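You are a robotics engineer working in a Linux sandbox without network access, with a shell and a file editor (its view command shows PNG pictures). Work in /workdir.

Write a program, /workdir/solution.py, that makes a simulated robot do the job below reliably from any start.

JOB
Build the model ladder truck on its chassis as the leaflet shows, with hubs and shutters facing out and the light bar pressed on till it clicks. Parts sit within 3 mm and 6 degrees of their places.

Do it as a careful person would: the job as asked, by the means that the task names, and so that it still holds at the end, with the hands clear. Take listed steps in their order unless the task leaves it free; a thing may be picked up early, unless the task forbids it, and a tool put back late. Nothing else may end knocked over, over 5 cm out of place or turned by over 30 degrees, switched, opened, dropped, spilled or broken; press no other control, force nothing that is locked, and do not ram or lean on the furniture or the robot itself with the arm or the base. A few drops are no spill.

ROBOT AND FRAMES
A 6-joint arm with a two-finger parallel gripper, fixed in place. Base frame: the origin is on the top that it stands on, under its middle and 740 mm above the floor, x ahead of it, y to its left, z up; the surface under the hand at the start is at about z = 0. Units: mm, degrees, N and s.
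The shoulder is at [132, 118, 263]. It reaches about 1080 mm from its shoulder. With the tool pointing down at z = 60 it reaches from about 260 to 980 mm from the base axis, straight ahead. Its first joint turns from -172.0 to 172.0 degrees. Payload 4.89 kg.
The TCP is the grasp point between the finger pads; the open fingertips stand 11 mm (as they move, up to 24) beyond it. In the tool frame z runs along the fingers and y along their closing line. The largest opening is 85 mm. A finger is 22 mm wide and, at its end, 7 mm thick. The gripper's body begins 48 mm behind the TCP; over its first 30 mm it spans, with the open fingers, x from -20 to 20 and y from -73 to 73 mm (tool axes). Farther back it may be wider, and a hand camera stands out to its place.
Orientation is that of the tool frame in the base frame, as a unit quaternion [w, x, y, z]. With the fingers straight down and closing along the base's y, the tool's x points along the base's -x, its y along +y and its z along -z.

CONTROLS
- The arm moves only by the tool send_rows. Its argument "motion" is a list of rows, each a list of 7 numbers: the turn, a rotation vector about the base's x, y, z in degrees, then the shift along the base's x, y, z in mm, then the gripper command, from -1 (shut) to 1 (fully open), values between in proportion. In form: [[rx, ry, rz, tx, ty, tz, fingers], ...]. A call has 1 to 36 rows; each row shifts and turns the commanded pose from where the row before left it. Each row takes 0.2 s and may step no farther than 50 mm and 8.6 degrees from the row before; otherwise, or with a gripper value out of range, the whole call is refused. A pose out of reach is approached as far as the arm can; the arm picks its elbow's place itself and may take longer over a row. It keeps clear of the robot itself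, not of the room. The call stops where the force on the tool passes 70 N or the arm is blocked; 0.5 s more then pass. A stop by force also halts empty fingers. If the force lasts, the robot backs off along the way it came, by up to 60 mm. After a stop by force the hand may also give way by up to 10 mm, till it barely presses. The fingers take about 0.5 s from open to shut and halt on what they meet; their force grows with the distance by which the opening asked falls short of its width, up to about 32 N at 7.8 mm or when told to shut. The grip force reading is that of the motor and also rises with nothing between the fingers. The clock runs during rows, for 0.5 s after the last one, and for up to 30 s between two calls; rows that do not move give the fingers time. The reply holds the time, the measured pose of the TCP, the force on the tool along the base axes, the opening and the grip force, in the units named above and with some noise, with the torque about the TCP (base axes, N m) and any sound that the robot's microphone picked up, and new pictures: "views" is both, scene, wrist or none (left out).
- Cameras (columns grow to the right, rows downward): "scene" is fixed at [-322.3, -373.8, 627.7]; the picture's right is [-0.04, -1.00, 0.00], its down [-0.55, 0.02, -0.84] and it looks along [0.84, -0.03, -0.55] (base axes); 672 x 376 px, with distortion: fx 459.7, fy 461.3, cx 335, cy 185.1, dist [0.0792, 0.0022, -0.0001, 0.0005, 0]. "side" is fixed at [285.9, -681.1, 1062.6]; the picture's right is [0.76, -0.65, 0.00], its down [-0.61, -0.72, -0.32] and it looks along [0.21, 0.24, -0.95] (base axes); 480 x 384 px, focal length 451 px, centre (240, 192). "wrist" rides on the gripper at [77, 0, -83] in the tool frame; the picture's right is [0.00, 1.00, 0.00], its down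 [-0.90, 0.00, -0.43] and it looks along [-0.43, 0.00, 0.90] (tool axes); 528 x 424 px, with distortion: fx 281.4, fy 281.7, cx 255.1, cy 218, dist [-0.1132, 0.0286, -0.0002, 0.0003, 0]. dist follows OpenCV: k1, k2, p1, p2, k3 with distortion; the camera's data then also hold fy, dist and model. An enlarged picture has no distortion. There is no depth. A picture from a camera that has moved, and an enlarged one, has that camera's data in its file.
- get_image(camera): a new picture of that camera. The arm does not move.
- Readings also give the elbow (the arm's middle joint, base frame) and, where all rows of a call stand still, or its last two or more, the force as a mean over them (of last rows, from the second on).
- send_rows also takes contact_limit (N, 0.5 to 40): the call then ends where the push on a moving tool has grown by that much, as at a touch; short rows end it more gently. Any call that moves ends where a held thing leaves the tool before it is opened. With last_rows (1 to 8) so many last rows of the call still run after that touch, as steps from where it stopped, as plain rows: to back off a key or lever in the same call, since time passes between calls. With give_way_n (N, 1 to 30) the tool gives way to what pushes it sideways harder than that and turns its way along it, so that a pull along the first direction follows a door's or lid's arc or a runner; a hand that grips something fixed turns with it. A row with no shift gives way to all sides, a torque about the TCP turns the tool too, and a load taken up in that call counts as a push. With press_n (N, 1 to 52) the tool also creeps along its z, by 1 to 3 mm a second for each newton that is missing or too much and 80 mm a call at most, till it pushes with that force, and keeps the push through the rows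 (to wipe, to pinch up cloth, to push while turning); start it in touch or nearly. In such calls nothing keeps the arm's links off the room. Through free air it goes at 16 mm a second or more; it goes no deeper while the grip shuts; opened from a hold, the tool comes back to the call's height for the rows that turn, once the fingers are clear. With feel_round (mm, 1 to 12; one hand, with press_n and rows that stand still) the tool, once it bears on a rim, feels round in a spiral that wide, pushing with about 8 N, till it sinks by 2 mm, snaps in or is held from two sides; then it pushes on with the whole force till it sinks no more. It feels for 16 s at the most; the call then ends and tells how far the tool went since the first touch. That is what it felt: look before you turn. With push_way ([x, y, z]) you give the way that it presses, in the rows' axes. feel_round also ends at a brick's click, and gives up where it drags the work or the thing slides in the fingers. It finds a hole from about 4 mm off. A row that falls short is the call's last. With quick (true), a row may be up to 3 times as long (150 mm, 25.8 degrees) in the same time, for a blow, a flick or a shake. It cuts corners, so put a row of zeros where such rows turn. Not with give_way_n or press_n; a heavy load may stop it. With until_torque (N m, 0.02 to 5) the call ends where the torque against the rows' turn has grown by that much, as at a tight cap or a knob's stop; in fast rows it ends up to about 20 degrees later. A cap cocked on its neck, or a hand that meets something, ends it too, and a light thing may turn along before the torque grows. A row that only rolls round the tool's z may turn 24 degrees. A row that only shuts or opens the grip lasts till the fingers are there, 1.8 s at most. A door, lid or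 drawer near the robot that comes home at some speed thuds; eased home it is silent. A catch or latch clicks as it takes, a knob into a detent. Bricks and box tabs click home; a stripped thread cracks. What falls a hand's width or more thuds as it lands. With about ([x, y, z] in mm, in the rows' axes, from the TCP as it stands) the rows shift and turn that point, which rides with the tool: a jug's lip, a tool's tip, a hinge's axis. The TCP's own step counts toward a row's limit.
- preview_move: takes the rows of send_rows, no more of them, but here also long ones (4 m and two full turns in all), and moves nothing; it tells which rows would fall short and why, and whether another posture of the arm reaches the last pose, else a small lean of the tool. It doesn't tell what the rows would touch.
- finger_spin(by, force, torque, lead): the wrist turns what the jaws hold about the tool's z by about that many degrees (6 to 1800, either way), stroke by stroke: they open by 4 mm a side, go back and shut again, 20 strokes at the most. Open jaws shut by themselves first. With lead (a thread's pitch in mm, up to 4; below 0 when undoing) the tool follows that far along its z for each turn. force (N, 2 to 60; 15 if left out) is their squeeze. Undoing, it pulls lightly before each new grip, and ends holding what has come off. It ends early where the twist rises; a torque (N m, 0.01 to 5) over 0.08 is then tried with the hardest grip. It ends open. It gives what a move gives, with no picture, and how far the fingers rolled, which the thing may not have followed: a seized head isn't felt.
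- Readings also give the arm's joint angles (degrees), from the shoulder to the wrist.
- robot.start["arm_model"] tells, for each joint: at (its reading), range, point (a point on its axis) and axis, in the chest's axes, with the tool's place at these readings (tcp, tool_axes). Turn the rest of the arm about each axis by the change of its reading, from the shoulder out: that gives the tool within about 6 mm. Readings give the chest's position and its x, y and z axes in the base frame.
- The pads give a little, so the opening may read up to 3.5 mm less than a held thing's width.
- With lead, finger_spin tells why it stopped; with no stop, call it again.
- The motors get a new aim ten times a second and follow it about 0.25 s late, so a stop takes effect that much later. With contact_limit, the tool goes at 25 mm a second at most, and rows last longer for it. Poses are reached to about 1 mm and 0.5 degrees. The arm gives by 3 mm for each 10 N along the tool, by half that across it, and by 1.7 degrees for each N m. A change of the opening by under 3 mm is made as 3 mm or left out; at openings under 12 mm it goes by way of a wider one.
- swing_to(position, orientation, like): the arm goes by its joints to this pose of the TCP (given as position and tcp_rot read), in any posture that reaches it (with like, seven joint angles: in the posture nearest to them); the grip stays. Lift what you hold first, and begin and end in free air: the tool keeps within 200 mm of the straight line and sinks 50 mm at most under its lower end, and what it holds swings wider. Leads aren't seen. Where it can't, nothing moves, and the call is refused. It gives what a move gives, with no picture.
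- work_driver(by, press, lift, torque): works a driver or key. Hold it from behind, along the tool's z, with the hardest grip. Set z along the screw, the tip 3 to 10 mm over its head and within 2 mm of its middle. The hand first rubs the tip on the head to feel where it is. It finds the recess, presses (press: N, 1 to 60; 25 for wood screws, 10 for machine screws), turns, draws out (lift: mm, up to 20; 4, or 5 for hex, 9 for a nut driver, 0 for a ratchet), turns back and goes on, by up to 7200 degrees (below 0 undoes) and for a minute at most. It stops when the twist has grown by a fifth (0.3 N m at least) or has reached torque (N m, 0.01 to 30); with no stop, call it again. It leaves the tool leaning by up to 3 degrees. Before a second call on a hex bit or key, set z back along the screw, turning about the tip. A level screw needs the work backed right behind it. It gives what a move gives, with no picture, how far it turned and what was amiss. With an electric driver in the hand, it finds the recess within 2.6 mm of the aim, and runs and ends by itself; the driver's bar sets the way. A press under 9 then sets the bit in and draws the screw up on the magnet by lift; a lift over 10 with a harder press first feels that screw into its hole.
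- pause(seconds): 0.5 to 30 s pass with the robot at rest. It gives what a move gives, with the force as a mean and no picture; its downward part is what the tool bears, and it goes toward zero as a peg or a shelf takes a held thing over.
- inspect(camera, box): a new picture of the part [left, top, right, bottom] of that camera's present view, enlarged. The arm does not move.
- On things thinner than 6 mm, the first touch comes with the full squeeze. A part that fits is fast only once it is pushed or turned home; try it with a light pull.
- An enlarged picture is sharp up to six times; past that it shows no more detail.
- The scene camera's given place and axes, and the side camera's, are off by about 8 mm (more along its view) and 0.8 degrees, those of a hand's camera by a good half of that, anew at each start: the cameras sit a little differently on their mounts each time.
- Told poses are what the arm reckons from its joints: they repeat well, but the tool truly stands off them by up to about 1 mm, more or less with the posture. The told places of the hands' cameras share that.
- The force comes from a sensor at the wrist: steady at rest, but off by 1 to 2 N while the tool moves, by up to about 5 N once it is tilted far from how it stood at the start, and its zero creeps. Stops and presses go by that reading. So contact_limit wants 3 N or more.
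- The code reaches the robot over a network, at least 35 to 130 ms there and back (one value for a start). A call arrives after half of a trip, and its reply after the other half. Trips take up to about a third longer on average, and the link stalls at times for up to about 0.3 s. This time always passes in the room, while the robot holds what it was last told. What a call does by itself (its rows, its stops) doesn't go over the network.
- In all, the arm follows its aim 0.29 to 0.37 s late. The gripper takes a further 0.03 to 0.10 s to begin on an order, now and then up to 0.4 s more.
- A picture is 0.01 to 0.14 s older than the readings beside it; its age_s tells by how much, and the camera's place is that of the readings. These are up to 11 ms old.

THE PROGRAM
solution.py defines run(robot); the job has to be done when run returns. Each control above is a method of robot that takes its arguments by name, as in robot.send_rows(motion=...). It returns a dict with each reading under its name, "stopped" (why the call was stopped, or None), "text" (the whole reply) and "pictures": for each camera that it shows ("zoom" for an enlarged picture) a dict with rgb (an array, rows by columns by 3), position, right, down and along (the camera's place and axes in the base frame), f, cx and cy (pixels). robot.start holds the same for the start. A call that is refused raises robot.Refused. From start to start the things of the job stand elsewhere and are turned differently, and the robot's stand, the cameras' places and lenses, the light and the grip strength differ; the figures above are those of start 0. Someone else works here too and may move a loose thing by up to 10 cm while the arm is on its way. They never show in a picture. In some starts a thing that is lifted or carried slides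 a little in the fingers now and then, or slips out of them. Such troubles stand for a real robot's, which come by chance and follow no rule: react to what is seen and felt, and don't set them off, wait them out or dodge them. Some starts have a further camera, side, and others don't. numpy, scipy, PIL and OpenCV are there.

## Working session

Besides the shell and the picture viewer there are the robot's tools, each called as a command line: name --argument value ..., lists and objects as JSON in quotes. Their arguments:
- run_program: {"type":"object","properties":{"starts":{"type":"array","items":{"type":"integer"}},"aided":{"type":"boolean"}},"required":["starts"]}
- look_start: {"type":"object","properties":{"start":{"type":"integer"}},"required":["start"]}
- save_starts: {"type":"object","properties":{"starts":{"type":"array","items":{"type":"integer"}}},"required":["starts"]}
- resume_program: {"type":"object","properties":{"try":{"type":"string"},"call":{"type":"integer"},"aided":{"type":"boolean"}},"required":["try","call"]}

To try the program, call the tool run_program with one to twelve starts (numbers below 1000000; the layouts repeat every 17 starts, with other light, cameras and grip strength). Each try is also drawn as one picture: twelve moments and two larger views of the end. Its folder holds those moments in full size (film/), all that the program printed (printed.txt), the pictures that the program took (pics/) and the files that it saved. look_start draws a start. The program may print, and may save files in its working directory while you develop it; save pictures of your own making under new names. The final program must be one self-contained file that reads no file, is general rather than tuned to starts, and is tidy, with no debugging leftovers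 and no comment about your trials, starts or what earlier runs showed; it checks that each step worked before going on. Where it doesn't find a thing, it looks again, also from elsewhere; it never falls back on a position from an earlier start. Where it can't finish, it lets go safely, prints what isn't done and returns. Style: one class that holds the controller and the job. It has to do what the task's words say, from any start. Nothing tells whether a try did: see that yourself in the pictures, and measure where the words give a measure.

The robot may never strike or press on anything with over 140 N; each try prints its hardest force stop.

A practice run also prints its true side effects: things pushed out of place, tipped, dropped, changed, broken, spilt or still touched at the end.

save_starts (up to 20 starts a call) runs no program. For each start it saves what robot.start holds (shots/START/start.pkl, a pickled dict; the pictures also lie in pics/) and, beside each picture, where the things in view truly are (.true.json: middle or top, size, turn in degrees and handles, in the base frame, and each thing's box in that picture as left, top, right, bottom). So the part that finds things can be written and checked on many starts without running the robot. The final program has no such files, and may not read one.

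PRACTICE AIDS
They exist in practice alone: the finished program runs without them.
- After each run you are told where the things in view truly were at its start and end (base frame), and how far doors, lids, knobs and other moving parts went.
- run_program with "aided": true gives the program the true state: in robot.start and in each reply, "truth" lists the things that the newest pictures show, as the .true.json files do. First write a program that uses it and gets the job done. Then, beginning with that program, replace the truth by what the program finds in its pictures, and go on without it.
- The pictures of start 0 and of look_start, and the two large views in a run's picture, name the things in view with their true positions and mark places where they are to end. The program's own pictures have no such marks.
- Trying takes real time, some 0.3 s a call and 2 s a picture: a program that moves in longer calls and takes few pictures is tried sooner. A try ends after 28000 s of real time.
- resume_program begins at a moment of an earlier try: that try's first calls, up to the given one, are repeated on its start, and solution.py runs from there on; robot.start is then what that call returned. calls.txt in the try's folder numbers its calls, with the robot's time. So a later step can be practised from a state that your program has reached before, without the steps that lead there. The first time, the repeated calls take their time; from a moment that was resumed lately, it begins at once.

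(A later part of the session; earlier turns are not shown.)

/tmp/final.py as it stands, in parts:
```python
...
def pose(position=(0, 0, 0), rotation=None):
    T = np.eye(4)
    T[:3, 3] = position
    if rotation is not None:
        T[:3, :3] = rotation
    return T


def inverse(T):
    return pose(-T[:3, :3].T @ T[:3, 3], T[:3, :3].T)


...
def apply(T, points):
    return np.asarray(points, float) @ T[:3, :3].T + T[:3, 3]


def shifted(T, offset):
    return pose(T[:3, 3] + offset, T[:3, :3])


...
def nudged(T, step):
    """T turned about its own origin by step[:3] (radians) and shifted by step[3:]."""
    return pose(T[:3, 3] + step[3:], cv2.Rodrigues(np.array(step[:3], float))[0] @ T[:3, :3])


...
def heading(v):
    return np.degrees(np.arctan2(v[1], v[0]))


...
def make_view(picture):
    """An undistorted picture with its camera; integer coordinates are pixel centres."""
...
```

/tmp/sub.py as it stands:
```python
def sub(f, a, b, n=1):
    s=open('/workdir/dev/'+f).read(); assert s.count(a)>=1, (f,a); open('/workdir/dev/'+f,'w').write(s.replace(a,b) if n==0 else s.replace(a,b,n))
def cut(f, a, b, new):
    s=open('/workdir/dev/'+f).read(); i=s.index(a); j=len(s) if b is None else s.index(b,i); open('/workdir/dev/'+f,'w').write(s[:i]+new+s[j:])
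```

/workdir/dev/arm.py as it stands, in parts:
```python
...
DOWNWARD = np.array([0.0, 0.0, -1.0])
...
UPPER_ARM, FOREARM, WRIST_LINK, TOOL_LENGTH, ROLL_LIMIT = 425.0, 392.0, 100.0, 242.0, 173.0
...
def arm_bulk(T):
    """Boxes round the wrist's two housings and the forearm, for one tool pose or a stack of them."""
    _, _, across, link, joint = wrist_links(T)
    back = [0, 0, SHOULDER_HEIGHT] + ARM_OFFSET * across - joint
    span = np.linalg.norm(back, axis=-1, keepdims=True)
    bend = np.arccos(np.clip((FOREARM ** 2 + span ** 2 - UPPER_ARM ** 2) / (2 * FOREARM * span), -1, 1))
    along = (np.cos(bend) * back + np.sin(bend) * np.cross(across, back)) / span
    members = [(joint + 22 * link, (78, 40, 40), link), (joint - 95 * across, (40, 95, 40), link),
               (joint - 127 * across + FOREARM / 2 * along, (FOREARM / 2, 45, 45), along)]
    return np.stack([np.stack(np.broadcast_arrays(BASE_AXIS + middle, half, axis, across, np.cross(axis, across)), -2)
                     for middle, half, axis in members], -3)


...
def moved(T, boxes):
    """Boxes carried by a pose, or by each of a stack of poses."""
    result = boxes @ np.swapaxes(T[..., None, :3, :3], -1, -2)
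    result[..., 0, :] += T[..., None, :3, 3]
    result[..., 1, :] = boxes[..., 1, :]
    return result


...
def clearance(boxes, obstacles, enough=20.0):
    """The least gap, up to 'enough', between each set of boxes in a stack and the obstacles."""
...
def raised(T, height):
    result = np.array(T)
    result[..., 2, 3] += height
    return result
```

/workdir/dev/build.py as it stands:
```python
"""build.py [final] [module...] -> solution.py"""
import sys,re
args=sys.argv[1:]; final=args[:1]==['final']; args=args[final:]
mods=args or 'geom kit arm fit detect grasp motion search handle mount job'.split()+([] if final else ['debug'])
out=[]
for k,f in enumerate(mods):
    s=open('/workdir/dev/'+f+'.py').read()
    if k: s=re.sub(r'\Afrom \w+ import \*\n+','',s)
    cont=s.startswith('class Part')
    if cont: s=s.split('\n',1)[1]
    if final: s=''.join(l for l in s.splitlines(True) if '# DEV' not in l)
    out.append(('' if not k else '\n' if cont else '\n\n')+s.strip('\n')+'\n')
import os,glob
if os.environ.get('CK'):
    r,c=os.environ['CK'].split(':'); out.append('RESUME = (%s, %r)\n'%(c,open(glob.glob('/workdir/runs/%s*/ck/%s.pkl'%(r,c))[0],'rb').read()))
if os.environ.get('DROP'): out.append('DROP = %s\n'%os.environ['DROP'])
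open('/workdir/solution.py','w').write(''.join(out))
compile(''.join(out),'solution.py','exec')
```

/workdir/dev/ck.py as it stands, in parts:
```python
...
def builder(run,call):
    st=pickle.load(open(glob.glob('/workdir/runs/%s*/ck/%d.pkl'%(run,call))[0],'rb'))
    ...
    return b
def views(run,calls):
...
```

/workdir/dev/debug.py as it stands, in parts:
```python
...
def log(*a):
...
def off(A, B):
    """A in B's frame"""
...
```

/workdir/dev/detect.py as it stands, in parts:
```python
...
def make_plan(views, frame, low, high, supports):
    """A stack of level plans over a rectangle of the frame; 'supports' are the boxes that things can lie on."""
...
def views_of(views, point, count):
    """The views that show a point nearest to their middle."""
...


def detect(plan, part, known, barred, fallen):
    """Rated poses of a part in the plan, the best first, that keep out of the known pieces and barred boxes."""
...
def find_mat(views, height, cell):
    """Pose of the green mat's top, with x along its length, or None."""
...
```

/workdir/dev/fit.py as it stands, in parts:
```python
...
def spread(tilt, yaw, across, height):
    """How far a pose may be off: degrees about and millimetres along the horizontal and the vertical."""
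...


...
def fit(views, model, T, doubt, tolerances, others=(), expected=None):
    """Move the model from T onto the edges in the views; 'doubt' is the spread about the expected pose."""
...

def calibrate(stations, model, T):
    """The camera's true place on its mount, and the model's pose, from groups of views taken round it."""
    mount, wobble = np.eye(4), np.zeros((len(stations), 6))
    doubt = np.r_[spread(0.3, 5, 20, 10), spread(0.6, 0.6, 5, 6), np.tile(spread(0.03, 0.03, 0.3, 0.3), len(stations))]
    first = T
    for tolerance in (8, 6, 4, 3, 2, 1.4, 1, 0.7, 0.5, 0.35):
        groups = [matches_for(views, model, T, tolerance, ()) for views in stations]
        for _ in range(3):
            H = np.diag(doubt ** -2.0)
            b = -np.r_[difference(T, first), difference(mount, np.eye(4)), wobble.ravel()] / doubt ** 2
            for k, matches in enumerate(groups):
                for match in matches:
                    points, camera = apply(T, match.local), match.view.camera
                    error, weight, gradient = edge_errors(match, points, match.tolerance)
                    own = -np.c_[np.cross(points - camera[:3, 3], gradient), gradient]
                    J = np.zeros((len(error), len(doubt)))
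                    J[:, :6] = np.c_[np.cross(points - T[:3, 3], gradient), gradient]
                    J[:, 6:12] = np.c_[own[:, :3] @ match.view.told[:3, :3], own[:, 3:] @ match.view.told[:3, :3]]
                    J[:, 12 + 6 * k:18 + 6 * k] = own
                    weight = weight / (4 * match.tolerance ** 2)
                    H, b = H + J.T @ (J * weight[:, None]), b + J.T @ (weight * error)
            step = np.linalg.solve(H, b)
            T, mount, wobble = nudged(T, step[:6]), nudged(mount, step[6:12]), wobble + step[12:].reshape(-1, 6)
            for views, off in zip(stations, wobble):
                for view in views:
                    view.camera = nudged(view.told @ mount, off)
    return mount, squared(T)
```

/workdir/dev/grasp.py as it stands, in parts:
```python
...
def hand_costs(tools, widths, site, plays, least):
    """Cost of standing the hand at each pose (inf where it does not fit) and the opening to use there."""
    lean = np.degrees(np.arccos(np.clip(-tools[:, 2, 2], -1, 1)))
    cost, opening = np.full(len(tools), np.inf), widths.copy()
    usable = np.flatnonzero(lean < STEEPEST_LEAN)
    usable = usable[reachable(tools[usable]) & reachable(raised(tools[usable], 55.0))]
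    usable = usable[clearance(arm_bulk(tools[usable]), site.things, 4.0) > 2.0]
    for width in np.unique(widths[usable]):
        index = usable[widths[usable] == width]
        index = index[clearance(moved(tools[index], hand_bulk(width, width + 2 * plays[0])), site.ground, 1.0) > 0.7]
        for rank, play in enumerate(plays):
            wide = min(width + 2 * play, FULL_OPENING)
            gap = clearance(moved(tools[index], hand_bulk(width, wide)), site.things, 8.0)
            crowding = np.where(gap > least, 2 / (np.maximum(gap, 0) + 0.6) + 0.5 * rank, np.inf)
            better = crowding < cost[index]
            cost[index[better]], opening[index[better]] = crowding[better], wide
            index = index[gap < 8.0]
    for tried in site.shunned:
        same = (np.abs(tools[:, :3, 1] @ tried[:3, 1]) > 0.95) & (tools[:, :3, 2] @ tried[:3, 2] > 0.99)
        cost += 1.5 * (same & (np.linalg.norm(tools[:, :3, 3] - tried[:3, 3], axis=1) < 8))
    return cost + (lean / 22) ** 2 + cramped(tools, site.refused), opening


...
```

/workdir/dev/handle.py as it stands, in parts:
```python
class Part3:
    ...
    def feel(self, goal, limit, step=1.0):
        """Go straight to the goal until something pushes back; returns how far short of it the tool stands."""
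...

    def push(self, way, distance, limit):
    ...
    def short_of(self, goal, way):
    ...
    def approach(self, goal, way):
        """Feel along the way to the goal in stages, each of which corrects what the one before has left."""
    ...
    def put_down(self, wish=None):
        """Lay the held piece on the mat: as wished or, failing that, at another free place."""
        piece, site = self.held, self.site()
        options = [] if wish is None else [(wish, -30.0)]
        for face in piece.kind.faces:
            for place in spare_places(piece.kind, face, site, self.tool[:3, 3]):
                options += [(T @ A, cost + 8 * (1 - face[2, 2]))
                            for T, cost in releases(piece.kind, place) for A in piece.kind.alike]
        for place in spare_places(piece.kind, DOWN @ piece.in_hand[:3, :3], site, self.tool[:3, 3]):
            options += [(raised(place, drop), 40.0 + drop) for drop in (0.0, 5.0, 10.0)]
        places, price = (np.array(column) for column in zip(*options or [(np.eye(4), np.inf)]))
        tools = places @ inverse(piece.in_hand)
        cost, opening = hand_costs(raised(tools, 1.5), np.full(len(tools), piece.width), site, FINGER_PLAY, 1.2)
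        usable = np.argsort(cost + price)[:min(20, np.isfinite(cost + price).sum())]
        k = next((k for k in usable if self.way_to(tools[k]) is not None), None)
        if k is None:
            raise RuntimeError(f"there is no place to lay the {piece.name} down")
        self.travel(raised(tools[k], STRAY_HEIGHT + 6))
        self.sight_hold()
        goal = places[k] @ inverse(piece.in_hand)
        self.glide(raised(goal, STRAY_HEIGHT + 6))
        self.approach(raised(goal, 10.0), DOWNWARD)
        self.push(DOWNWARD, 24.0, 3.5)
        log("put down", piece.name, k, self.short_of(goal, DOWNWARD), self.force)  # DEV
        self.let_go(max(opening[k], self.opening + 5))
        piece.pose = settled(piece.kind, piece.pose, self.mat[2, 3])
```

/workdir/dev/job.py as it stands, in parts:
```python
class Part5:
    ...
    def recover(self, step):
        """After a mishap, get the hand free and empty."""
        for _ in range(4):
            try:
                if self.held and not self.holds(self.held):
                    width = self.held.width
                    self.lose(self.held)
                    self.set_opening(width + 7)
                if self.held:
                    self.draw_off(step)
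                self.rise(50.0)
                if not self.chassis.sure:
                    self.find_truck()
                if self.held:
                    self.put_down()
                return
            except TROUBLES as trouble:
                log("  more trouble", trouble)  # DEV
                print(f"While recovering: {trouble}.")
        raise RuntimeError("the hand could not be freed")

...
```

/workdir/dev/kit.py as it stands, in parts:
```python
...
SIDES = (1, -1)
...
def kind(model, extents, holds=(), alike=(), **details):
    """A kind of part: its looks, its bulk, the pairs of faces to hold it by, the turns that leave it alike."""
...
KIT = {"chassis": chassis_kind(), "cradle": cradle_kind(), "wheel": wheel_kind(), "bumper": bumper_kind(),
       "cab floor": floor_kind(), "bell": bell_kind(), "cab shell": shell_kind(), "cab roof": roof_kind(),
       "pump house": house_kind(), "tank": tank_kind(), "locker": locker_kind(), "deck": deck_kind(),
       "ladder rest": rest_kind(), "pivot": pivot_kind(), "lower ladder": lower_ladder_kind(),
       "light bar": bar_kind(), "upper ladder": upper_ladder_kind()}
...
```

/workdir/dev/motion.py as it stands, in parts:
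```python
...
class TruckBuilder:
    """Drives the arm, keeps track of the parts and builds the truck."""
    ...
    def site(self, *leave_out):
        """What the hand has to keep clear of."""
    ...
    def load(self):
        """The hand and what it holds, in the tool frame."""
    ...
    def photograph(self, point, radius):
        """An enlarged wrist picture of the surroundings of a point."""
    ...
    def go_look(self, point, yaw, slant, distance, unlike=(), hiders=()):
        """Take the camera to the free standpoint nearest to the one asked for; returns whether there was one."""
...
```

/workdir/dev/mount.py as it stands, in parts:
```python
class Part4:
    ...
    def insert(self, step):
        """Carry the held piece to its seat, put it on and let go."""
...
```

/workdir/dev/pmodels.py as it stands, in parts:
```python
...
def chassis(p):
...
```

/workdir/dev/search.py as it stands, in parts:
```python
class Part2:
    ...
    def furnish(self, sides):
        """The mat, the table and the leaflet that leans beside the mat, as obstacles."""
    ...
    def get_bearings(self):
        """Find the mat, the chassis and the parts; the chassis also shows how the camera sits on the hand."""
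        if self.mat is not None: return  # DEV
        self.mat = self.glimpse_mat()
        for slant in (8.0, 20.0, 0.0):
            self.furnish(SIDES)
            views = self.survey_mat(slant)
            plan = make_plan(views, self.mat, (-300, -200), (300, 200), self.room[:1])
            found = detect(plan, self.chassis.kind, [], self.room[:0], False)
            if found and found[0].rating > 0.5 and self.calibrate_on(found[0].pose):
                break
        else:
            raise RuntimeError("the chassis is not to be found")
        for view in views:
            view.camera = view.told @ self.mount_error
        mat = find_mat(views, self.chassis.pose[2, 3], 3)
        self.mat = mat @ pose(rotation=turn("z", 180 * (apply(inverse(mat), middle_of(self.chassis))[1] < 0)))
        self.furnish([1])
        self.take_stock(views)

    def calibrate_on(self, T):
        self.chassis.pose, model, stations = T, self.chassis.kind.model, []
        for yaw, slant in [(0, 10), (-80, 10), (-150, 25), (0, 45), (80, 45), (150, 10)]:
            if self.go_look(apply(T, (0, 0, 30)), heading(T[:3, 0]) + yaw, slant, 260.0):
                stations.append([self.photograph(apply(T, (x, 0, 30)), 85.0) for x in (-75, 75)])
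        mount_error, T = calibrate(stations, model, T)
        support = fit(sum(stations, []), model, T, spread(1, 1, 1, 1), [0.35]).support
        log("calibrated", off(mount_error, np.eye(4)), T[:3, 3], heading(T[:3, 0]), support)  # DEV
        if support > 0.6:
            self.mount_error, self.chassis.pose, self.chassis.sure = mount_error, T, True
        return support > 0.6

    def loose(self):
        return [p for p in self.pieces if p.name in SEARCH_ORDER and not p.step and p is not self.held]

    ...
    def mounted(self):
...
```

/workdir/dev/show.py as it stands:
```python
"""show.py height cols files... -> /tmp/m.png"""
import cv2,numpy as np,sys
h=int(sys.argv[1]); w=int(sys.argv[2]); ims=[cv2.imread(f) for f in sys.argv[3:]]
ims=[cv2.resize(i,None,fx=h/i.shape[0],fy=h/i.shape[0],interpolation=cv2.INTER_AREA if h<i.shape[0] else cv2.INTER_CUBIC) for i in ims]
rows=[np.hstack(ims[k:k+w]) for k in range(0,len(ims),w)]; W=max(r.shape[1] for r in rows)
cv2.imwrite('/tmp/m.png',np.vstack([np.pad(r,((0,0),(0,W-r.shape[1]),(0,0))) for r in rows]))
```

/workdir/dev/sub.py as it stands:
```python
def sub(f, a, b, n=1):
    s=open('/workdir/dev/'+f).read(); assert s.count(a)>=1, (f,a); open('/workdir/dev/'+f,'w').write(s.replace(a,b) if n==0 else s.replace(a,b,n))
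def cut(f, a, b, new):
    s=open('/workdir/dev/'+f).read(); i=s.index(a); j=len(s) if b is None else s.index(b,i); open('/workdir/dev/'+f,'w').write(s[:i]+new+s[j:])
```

View /tmp/m.png

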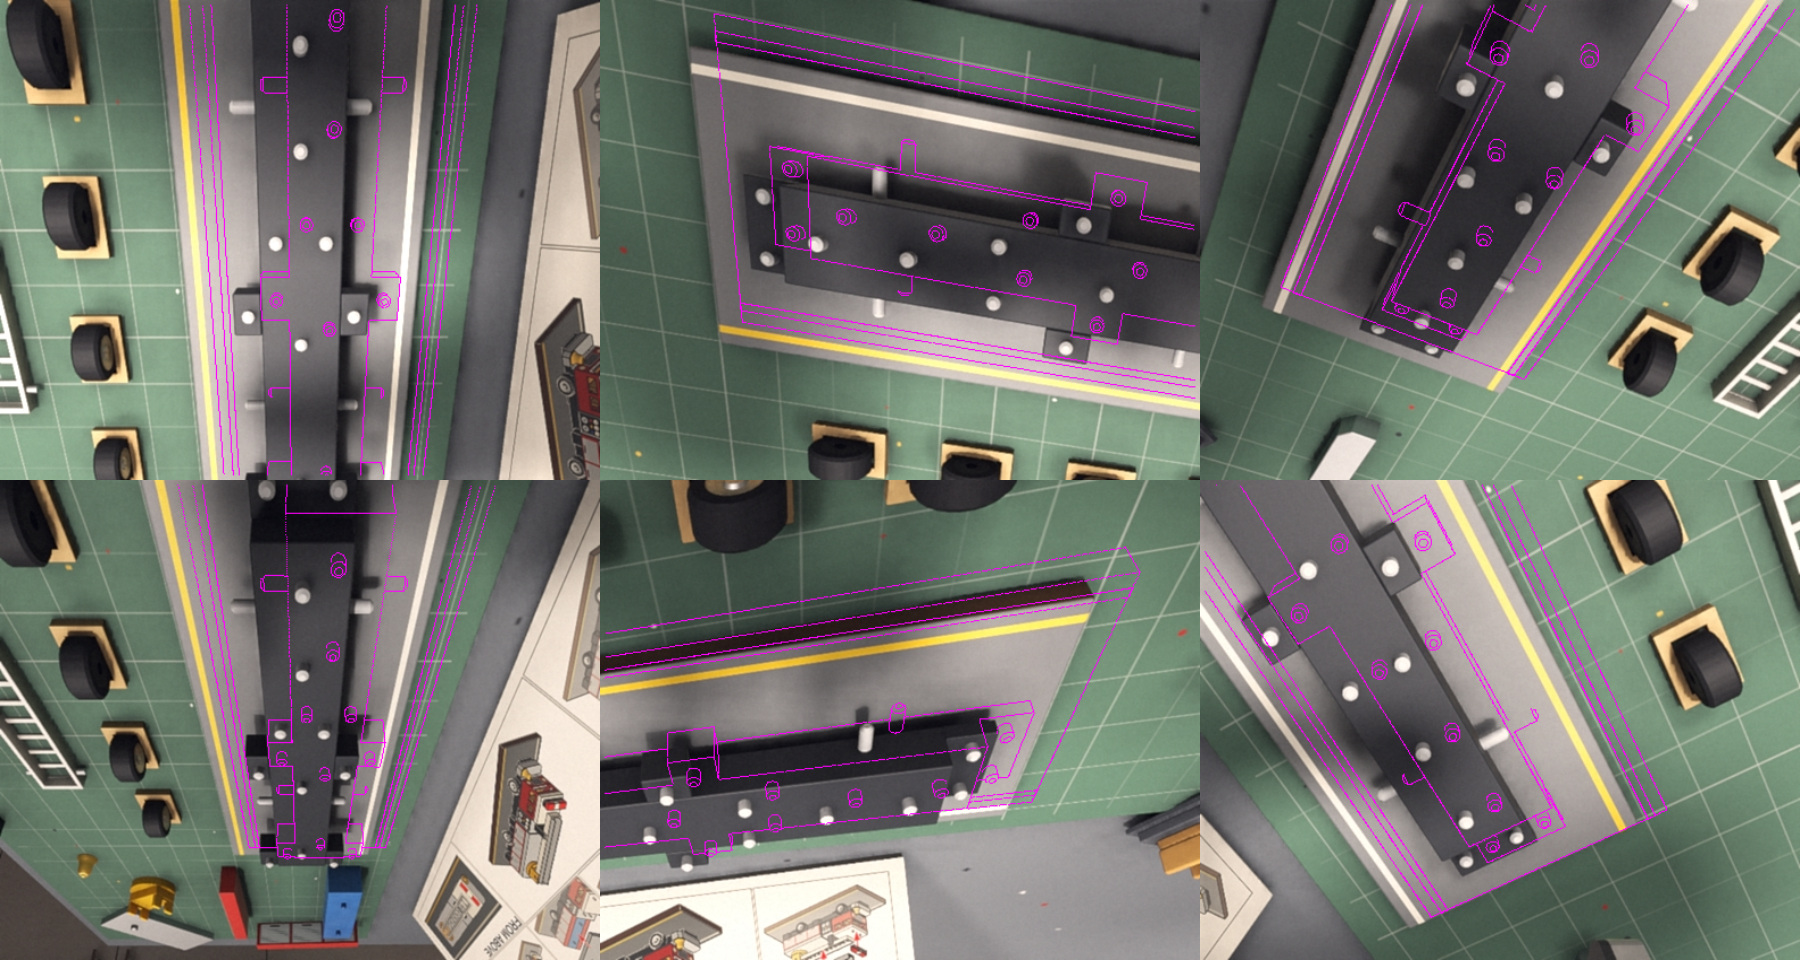

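```bash
cd /workdir && cat > /tmp/e6.py <<'E'
import sys; sys.path.insert(0,'/workdir/dev')
from sub import *
sub('fit.py','''def calibrate(stations, model, T):
    """The camera's true place on its mount, and the model's pose, from groups of views taken round it."""
    mount, wobble = np.eye(4), np.zeros((len(stations), 6))
''','''def rough_mounts(anchors, views, model, T):
    """Guesses at the camera's place on its mount, the likeliest first, each with the model's pose that keeps to the
    anchor views; the other views are taken from round the model."""
    T, guesses = fit(anchors, model, T, spread(0.1, 2, 6, 10), (4, 2.5, 1.5)).pose, []
    for shift in itertools.product(range(-15, 16, 5), range(-15, 16, 5), range(-20, 21, 10)):
        for view in views:
            view.camera = view.told @ pose(shift)
        place = shifted(T, anchors[0].told[:3, :3] @ shift)
        support = fit(views, model, place, spread(0.01, 0.01, 0.01, 0.01), [3.0]).support
        guesses.append(Record(mount=pose(shift), pose=place, support=support))
    return sorted(guesses, key=lambda guess: -guess.support)


def calibrate(stations, model, T, mount):
    """The camera's true place on its mount, and the model's pose, from groups of views taken round it."""
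    wobble = np.zeros((len(stations), 6))
''')
sub('fit.py','''    first = T
    for tolerance in (8, 6, 4, 3, 2, 1.4, 1, 0.7, 0.5, 0.35):
''','''    first = T
    for view in sum(stations, []):
        view.camera = view.told @ mount
    for tolerance in (6, 4, 3, 2, 1.4, 1, 0.7, 0.5, 0.35):
''')
sub('search.py','self.calibrate_on(found[0].pose):','self.calibrate_on(found[0].pose, views):')
cut('search.py','    def calibrate_on(self, T):','    def loose(self):','''    def calibrate_on(self, T, survey):
        """Measure the chassis, seen at T in the survey, and the camera's mount; returns whether both fit well."""
        self.chassis.pose, model, stations = T, self.chassis.kind.model, []
        for yaw, slant in [(0, 10), (-80, 10), (-150, 25), (0, 45), (80, 45), (150, 10)]:
            if self.go_look(apply(T, (0, 0, 30)), heading(T[:3, 0]) + yaw, slant, 260.0):
                stations.append([self.photograph(apply(T, (x, 0, 30)), 85.0) for x in (-75, 75)])
        for guess in rough_mounts(views_of(survey, T[:3, 3], 4), [views[0] for views in stations], model, T)[:8]:
            mount_error, T = calibrate(stations, model, guess.pose, guess.mount)
            support = fit(sum(stations, []), model, T, spread(1, 1, 1, 1), [0.35]).support
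            log("calibrated", off(mount_error, np.eye(4)), T[:3, 3], heading(T[:3, 0]), support, guess.mount[:3, 3])  # DEV
            if support > 0.6:
                self.mount_error, self.chassis.pose, self.chassis.sure = mount_error, T, True
                return True
        return False

''')
E
python /tmp/e6.py; python dev/build.py; cat > dev/t_cal.py <<'E'
"""calibration on recorded runs, with extra mount error"""
import sys; sys.path.insert(0,'/workdir/dev')
from ck import *
def one(job):
    d,extra=job; run=d.split('/')[-1]+'/'
    line=[l for l in open(d+'/log.txt') if 'calibrated' in l][0]; n=int(line.split()[0])
    tools,tm,X=pickle.load(open(d+'/tools.pkl','rb'))
    fs=sorted(glob.glob(d+'/pics/*_zoom.png'),key=lambda f:int(f.split('/')[-1].split('_')[0])); vs=[]
    if '122' in run: X=pose((9.54,-5.93,-5.32))
    E=np.eye(4) if extra is None else X@inverse(nudged(np.eye(4),extra))
    for c,f in zip(sorted(tools),fs):
        if c>n: break
        j=json.load(open(f[:-3]+'json')); j['rgb']=cv2.imread(f)[:,:,::-1].copy(); v=make_view(j); v.camera=v.told=tools[c]@tm@E; vs.append(v)
    pics=[]
    for f in sorted(glob.glob(d+'/pics/000_*.png')):
        j=json.load(open(f[:-3]+'json')); j['rgb']=cv2.imread(f)[:,:,::-1].copy(); pics.append(make_view(j))
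    mat=find_mat(pics,9,8); b=TruckBuilder.__new__(TruckBuilder); b.mat=mat; b.furnish(SIDES)
    sv=vs[:-12]; st=[vs[k:k+2] for k in range(len(sv),len(vs),2)]; model=KIT['chassis'].model
    found=detect(make_plan(sv,mat,(-300,-200),(300,200),b.room[:1]),KIT['chassis'],[],b.room[:0],False)
    T=found[0].pose; t=time.time()
    gs=rough_mounts(views_of(sv,T[:3,3],4),[s[0] for s in st],model,T); t=time.time()-t
    for k,g in enumerate(gs[:8]):
        m,T1=calibrate(st,model,g.pose,g.mount); s=fit(sum(st,[]),model,T1,spread(1,1,1,1),[0.35]).support
        if s>0.6: break
    return '%s det %.2f try %d %s -> %s vs old %s z %.1f s %.2f (%.0fs)'%(run,found[0].rating,k,g.mount[:3,3],m[:3,3].round(1),off(E@m,X)[:3].round(1),T1[2,3],s,t)
if __name__=='__main__':
    from multiprocessing import Pool
    rng=np.random.default_rng(1); ds=sorted(glob.glob('/workdir/runs/031*')+glob.glob('/workdir/runs/028*'))
    jobs=[('/workdir/runs/031_start122',None)]+[(d,np.r_[np.radians(rng.normal(size=3)*0.7),rng.choice([-1,1],3)*rng.uniform(.6,1,3)*[15,15,22]]) for d in ds]
    for l in Pool(2).imap(one,jobs): print(l,flush=True)
E
timeout 560 python dev/t_cal.py
```

```text
031_start122/ det 0.73 try 0 [ 10. -10.   0.] -> [ 9.5 -5.9 -5.3] vs old [ 0. -0.  0.] z 8.4 s 0.79 (14s)
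028_start102/ det 0.79 try 0 [ 15.  15. -20.] -> [ 11.5  13.8 -16.6] vs old [-0.1 -0.2  0.2] z 8.9 s 0.80 (14s)
028_start103/ det 0.77 try 0 [-10.  10.  20.] -> [-11.   13.7  15.9] vs old [ 0.  -0.1  0. ] z 8.5 s 0.80 (15s)
028_start104/ det 0.77 try 0 [ 15. -15.  20.] -> [ 13.5 -10.6  17.4] vs old [-0.   0.1 -0.1] z 8.8 s 0.80 (14s)
028_start105/ det 0.38 try 7 [-15. -15.  10.] -> [-11.1  -8.4   7.9] vs old [ -1.    1.4 -13.9] z -23.6 s 0.31 (12s)
028_start106/ det 0.51 try 0 [-10.  15. -20.] -> [-13.8   9.4 -18.6] vs old [ 0.7  0.2 -0.8] z 8.8 s 0.66 (15s)
028_start107/ det 0.71 try 0 [15. 15. 20.] -> [12.6 10.6 20.6] vs old [ 0.  0. -0.] z 8.4 s 0.79 (17s)
028_start108/ det 0.73 try 0 [-15. -10.  10.] -> [-13.1 -13.5  14.7] vs old [-0.   0.2 -0.2] z 8.4 s 0.80 (15s)
028_start109/ det 0.50 try 0 [ 15. -15.  20.] -> [ 13.7 -13.7  17.3] vs old [-0.4  0.6 -0. ] z 8.1 s 0.66 (15s)
028_start110/ det 0.68 try 0 [-10.  10. -20.] -> [-10.7  10.2 -18.7] vs old [ 0.  -0.1  0.1] z 8.5 s 0.75 (16s)
031_start117/ det 0.70 try 0 [ 10. -15. -20.] -> [ 14.3 -11.5 -18.4] vs old [-0. -0.  0.] z 8.3 s 0.79 (15s)
031_start118/ det 0.75 try 0 [ 15.  10. -20.] -> [ 13.   10.3 -19.8] vs old [ 0.  -0.1  0.1] z 9.3 s 0.80 (17s)
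031_start119/ det 0.61 try 0 [ 5. 15. 20.] -> [ 9.9 11.3 15.9] vs old [-0.1  0.1 -0.1] z 9.0 s 0.79 (16s)
031_start120/ det 0.66 try 0 [ 15. -10.  20.] -> [11.5 -9.5 18.6] vs old [-0.   0.1 -0.1] z 8.7 s 0.77 (16s)
031_start121/ det 0.78 try 0 [-15. -15. -20.] -> [-14.2 -12.7 -20.4] vs old [ 0.   0.1 -0.1] z 8.3 s 0.80 (15s)
031_start122/ det 0.71 try 0 [ 15.   0. -10.] -> [ 10.6   9.3 -15.3] vs old [ 0.  -0.2  0.1] z 8.2 s 0.79 (15s)
```

```bash
cd /workdir && cat > /tmp/e7.py <<'E'
import sys; sys.path.insert(0,'/workdir/dev')
from sub import *
cut('search.py','        for guess in rough_mounts(views_of(survey','    def loose(self):','''        best = 0.6
        for guess in rough_mounts(views_of(survey, T[:3, 3], 4), [views[0] for views in stations], model, T)[:8]:
            mount_error, T = calibrate(stations, model, guess.pose, guess.mount)
            support = fit(sum(stations, []), model, T, spread(1, 1, 1, 1), [0.35]).support
            log("calibrated", off(mount_error, np.eye(4)), T[:3, 3], heading(T[:3, 0]), support, guess.mount[:3, 3])  # DEV
            if support > best:
                best, self.mount_error, self.chassis.pose, self.chassis.sure = support, mount_error, T, True
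            if best > 0.76:
                break
        return self.chassis.sure

''')
sub('search.py','if found and found[0].rating > 0.5 and self.calibrate_on','if found and found[0].rating > 0.35 and self.calibrate_on')
sub('handle.py','''        self.approach(raised(goal, 10.0), DOWNWARD)
        self.push(DOWNWARD, 24.0, 3.5)
''','''        if self.feel(raised(goal, 10.0), 6.0, 4.0) < 2.2:
            self.push(DOWNWARD, 24.0, 3.5)
        piece.fallen = piece.fallen or not piece.sure or self.short_of(goal, DOWNWARD) > 3
''')
sub('job.py','''        for _ in range(4):
            try:
                if self.held and not''','''        for attempt in range(5):
            try:
                if self.held and not''')
sub('job.py','''                if self.held:
                    self.put_down()
                return
''','''                if self.held:
                    (self.put_down if attempt < 3 else self.release)()
                return
''')
E
python /tmp/e7.py; python dev/build.py; python dev/sum.py 031_start117 031_start118 031_start119 031_start121 | grep -v DROP | cut -c1-330; grep -n -B8 -A8 "out of reach" runs/031_start117/log.txt | cut -c1-180 | head -40
```

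```text
# 031_start117
  locker 936 TROUBLE the hand met something 8 mm before its goal
  locker 937 more trouble the arm stopped 6 mm short: out of reach
  end 1353 END real 2583 s
   wheel .45 0.5 | wheel .47 0.5 | wheel .54 0.2 | wheel .46 1.3 | bell .70 0.8 | locker .58 1.0 | locker .62 1.6 | ladder st 0.5 | pivot .72 1.4 | light bar .71 1.1 | upper lad .69 1.2
# 031_start118
  lower la 1353 pushed home 0.34 [ 0.6 -0.2 3. ]
  light ba 1420 pushed home 0.39 [0.9 0. 1.9]
  end 1476 END real 2698 s
   wheel .46 0.6 | wheel .54 0.5 | wheel .45 1.4 | wheel .49 0.1 | bell .70 0.5 | locker .56 1.9 | locker .51 1.6 | ladder st 1.1 | pivot .78 0.8 | light bar .74 0.8 | upper lad .68 0.3
# 031_start119
  end 1305 END real 2328 s
   wheel .44 0.4 | wheel .43 0.4 | wheel .48 0.5 | wheel .52 0.6 | bell .65 0.7 | locker .65 1.2 | locker .54 1.2 | ladder st 1.1 | pivot .70 1.0 | light bar .70 0.9 | upper lad .69 0.8
# 031_start121
  upper la 1325 pushed home 1.51 [0.9 1.4 0.2]
  end 1344 END real 2508 s
   wheel .43 0.2 | wheel .44 1.8 | wheel .42 0.5 | wheel .53 0.3 | bell .68 0.9 | locker .55 1.7 | locker .52 2.4 | ladder st 0.8 | pivot .73 0.2 | light bar .73 0.6 | upper lad .65 1.0
275-915 put down locker 0 0.94 [-1.7 -1.5 -2.1]
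276-926 examine locker r0.65 s0.74 c0.88 n775 lead 27 [ 0.3  -0.88  0.3  -0.74 -0.04 -0.31]
277-929 examine locker r0.63 s0.74 c0.85 n1188 lead 35 [ 0.34 -1.1   0.37 -1.13  0.07 -0.13]
278-929 plan w13+14 tip [-6.47  0.   15.63] dir [-0.64 -0.   -0.77] lean 50 cost 17.31 [0.   0.   1.   8.28] 
279-933 pick locker r0.79 s0.82 c0.97 n120 [-0.02  0.21 -0.34  0.15 -0.01 -0.04]
280-936    >> the forearm leant on something, up to 30 N
281-936 TROUBLE the hand met something 8 mm before its goal
282-937    >> the forearm leant on something, up to 30 N
283:937   more trouble the arm stopped 6 mm short: out of reach
284-947 examine locker r0.66 s0.73 c0.92 n777 lead 22 [ 0.1  -0.14  0.27  0.13 -0.12 -0.35]
285-950 examine locker r0.65 s0.73 c0.88 n1189 lead 39 [ 0.05 -0.17  0.23 -0.13  0.06 -0.07]
286-950 plan w13+14 tip [-7.05  0.   19.83] dir [-0.77 -0.   -0.64] lean 40 cost 17.45 [0.   0.   1.   8.28] 
287-954 pick locker r0.81 s0.82 c0.99 n115 [ 0.02  0.25 -0.25  0.15 -0.   -0.03]
288-960   shut 13.2 4.5 of 13.4 at [ 0.22  0.39 -0.24 -0.08 -0.09 -0.43] [-2.8 -1.1 -1.9]
289-962   hold r0.76 s0.77 c0.98 n47 [-0.13  0.03 -0.  ] [ 0.05 -0.12 -0.03] 13.2
290-966   hold r0.66 s0.76 c0.87 n47 [ 0.09  0.03 -0.02] [-0.01  0.15  0.04] 13.2
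291-971 put down locker 0 0.66 [4.2 3.2 0.6]
```

```bash
cd /workdir && grep -c "leant\|struck\|hit" runs/0{26,27,28,29,30,31}*/log.txt | grep -v ":0"; grep -h ">>" runs/0{26,27,28,29,30,31}*/log.txt | sed 's/^[0-9]* *//; s/[0-9.]\+/N/g' | sort | uniq -c | sort -rn | head -20 | cut -c1-200; cat > /tmp/b2.py <<'E'
import sys; sys.path.insert(0,'/workdir/dev')
from ck import *
ck=max(c for c in (int(f.split('/')[-1][:-4]) for f in glob.glob('/workdir/runs/031_start117/ck/*')) if c<933)
b=builder('031_start117',ck); I=inverse(b.mat)
tools,tm,X=pickle.load(open('/workdir/runs/031_start117/tools.pkl','rb'))
for c in (933,954):
  T=tools[c]; print(c,T[:3,3],T[:3,2],'mat',(I@T)[:3,3],(I@T)[:3,2])
  for dz in (0,20,40,50):
    A=arm_bulk(raised(T,-dz)); print(dz,[ (apply(I,a[0]).round(),round(clearance(a[None],b.room[2:],200)),round(clearance(a[None],b.room[:2],200)),round(clearance(a[None],b.site().things[1:],200))) for a in A])
  print(A[2,0]-A[2,2]*196,A[2,0]+A[2,2]*196)
print(b.mat[:3,3])
E
python /tmp/b2.py; grep -n "^93[3-7] " runs/031_start117/calls.txt; ls runs/031_start117/film
```

```text
runs/029_start113/log.txt:7
runs/031_start117/log.txt:2
    374 >> hardest press of base, trunk or arm so far: N N
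     26 >> heard: snap
      9 >> the forearm leant on something, up to N N
      3 >> heard: thud
933 [ 675.  -528.2  160.7] [ 0.19 -0.74 -0.64] mat [180.85  69.87 152.44] [ 0.66 -0.39 -0.64]
0 [(array([-33., 164., 252.]), 69, 169, 75), (array([-46.,  68., 236.]), 110, 180, 87), (array([-175.,   32.,  383.]), 196, 200, 107)]
20 [(array([-33., 164., 232.]), 60, 149, 55), (array([-46.,  68., 216.]), 101, 160, 67), (array([-170.,   32.,  367.]), 188, 188, 89)]
40 [(array([-33., 164., 212.]), 51, 129, 35), (array([-46.,  68., 196.]), 92, 140, 47), (array([-165.,   33.,  351.]), 179, 169, 70)]
50 [(array([-33., 164., 202.]), 47, 119, 25), (array([-46.,  68., 186.]), 88, 130, 37), (array([-163.,   33.,  343.]), 175, 159, 60)]
[ 491.09 -392.89  194.73] [ 318.7  -231.95  507.84]
954 [ 673.7 -527.6  163.5] [ 0.15 -0.63 -0.77] mat [179.5   69.38 155.24] [ 0.55 -0.34 -0.77]
0 [(array([-17., 150., 295.]), 102, 200, 118), (array([-34.,  55., 282.]), 142, 200, 127), (array([-177.,   22.,  416.]), 200, 200, 150)]
20 [(array([-17., 150., 275.]), 93, 197, 98), (array([-34.,  55., 262.]), 133, 200, 107), (array([-173.,   22.,  401.]), 200, 200, 131)]
40 [(array([-17., 150., 255.]), 84, 177, 78), (array([-34.,  55., 242.]), 124, 187, 87), (array([-168.,   22.,  385.]), 200, 200, 112)]
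50 [(array([-17., 150., 245.]), 80, 167, 74), (array([-34.,  55., 232.]), 120, 177, 82), (array([-166.,   22.,  377.]), 200, 200, 103)]
[ 489.69 -410.22  240.56] [ 301.05 -225.83  530.53]
[ 497.45 -450.34    8.26]
933:933 1327.8 s inspect
934:934 1328.8 s send_rows
935:935 1333.5 s send_rows
936:936 1334.8 s send_rows
937:937 1336.9 s send_rows
00_0s.png
01_49s.png
02_126s.png
03_184s.png
04_303s.png
05_469s.png
06_718s.png
07_934s.png
08_1151s.png
09_1348s.png
10_1659s.png
11_1967s.png
```

```bash
cd /workdir && grep -h "hardest press" runs/0{26,27,28,29,30,31}*/log.txt | sed 's/^[0-9]* *//' | sort | uniq -c; grep -n "hardest press" runs/031_start117/log.txt | head -2; cat > /tmp/b3.py <<'E'
exec(open('/tmp/b2.py').read().split("for c in (933")[0])
T=tools[933]; st=pickle.load(open('/workdir/runs/031_start117/ck/%d.pkl'%ck,'rb'))
for dz in (60,65,70,75,80,85):
    A=arm_bulk(raised(T,-dz)); print(dz,[min((round(clearance(a[None],moved(p.pose,p.kind.bulk),200)),p.name) for p in b.mounted()) for a in A])
tip=T[:3,3]+T[:3,2]*24.4; print(tip)
E
python /tmp/b3.py; sed -n 262,275p runs/031_start117/log.txt | cut -c1-160; python dev/show.py 380 1 runs/031_start117/fits/0929*
```

```text
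    374 >> hardest press of base, trunk or arm so far: 81 N
60 [(15, 'cab roof'), (27, 'cab roof'), (51, 'cab roof')]
65 [(13, 'cab roof'), (22, 'cab roof'), (46, 'cab roof')]
70 [(13, 'cab roof'), (17, 'cab roof'), (41, 'cab roof')]
75 [(13, 'cab roof'), (12, 'cab roof'), (36, 'cab roof')]
80 [(12, 'cab roof'), (7, 'cab roof'), (32, 'cab roof')]
85 [(12, 'cab roof'), (2, 'cab roof'), (27, 'cab roof')]
[ 679.62 -546.36  145.07]
841 plan w13+14 tip [-0.   0.  24.5] dir [ 0.  0. -1.] lean 0 cost 4.45  
845 pick locker r0.82 s0.82 c1.00 n171 [ 0.21 -0.04  0.06  0.    0.02  0.07]
851   shut 13.5 5.3 of 13.4 at [ 0.39 -0.79  0.3   0.06  0.1  -0.06] [ 0.   0.1 -0.3]
853   hold r0.74 s0.75 c1.00 n97 [ 0.02  0.07 -0.01] [-0.01  0.06  0.02] 13.2
856 DROP locker at [144.06 -20.41  96.29]
856 TROUBLE the locker was dropped
885 search locker True [0.69 0.62 0.31 0.26] [232.57  53.27   6.65  -0.03  -1.    -0.06]
894 examine locker r0.66 s0.72 c0.91 n1360 lead 67 [ 0.23 -0.28  0.36  3.9  -0.25 -1.67]
894 plan w28+14 tip [-6.76 -1.27 14.  ] dir [-0.64  0.77  0.  ] lean 40 cost 32.26 [ 1.    0.    0.   66.26] 
898 pick locker r0.65 s0.72 c0.91 n375 [-0.27  0.   -0.21  0.02 -0.17 -0.03]
904   shut 28.0 5.3 of 28.0 at [ 0.49 -0.91 -0.28 -0.05 -0.16 -0.42] [-0.1  0.   0.3]
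906   hold r0.60 s0.67 c0.90 n271 [-0.09  0.02 -0.01] [ 0.08  0.14 -0.16] 28.0
910   hold r0.61 s0.68 c0.90 n272 [-0.09  0.06  0.05] [ 0.02 -0.12  0.02] 28.0
915 put down locker 0 0.94 [-1.7 -1.5 -2.1]
```

```bash
cd /workdir && cat > /tmp/e8.py <<'E'
import sys; sys.path.insert(0,'/workdir/dev')
from sub import *
sub('arm.py','''(joint + 22 * link, (78, 40, 40), link), (joint - 95 * across, (40, 95, 40), link),''','''(joint + 22 * link, (80, 44, 44), link), (joint - 95 * across, (56, 98, 56), link),''')
sub('arm.py','(FOREARM / 2, 45, 45)','(FOREARM / 2, 50, 50)')
sub('grasp.py','site.things, 4.0) > 2.0]','site.things, 10.0) > 8.0]')
E
python /tmp/e8.py; python dev/build.py; python dev/t_far.py > /tmp/tfar2.txt 2>&1; diff /tmp/tfar.txt /tmp/tfar2.txt | grep '^>' | cut -c1-200; grep -c NONE /tmp/tfar2.txt
```

```text
> 6 tank r1097 a-71 [w30+26 tip [ 1.  0. 17.] lean 36 SNATCH 28 tilt -20 dir [ 0. -1.  0.] 2s c10.6]
> 7 locker r1097 a90 [w13+29 tip [-3. -0. 19.] lean 41 SNATCH 40 tilt 30 dir [ 0. -1. -0.] 1s c11.9]
> 7 deck r1000 a87 [w58+26 tip [-2.  0.  3.] lean 30 SNATCH 23 tilt 0 dir [ 0. -1.  0.] 2s c12.7]
> 11 tank r1091 a68 [w30+24 tip [-0. -0. 17.] lean 36 SNATCH 25 tilt -20 dir [ 0. -1.  0.] 2s c10.4]
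> 11 locker r989 a-84 [w13+25 tip [ 2. -0.  6.] lean 15 SNATCH 21 tilt 0 dir [-0. -1. -0.] 3s c3.9]
> 11 deck r1059 a-70 [w58+27 tip [15. -0.  5.] lean 40 SNATCH 27 tilt 0 dir [-0.  1. -0.] 1s c18.9]
0
```

```bash
cd /workdir; python dev/build.py; python dev/lint.py
```

```text
2306 lines; unused ['__init__']
classes ['TruckBuilder']
undefined set()
fields never read set()
1415 122 tools = np.array([pose(place + way * s, turn("z", yaw + roll) @ DOWN) for s in np.linspace(0, length + 4, 5)])
```

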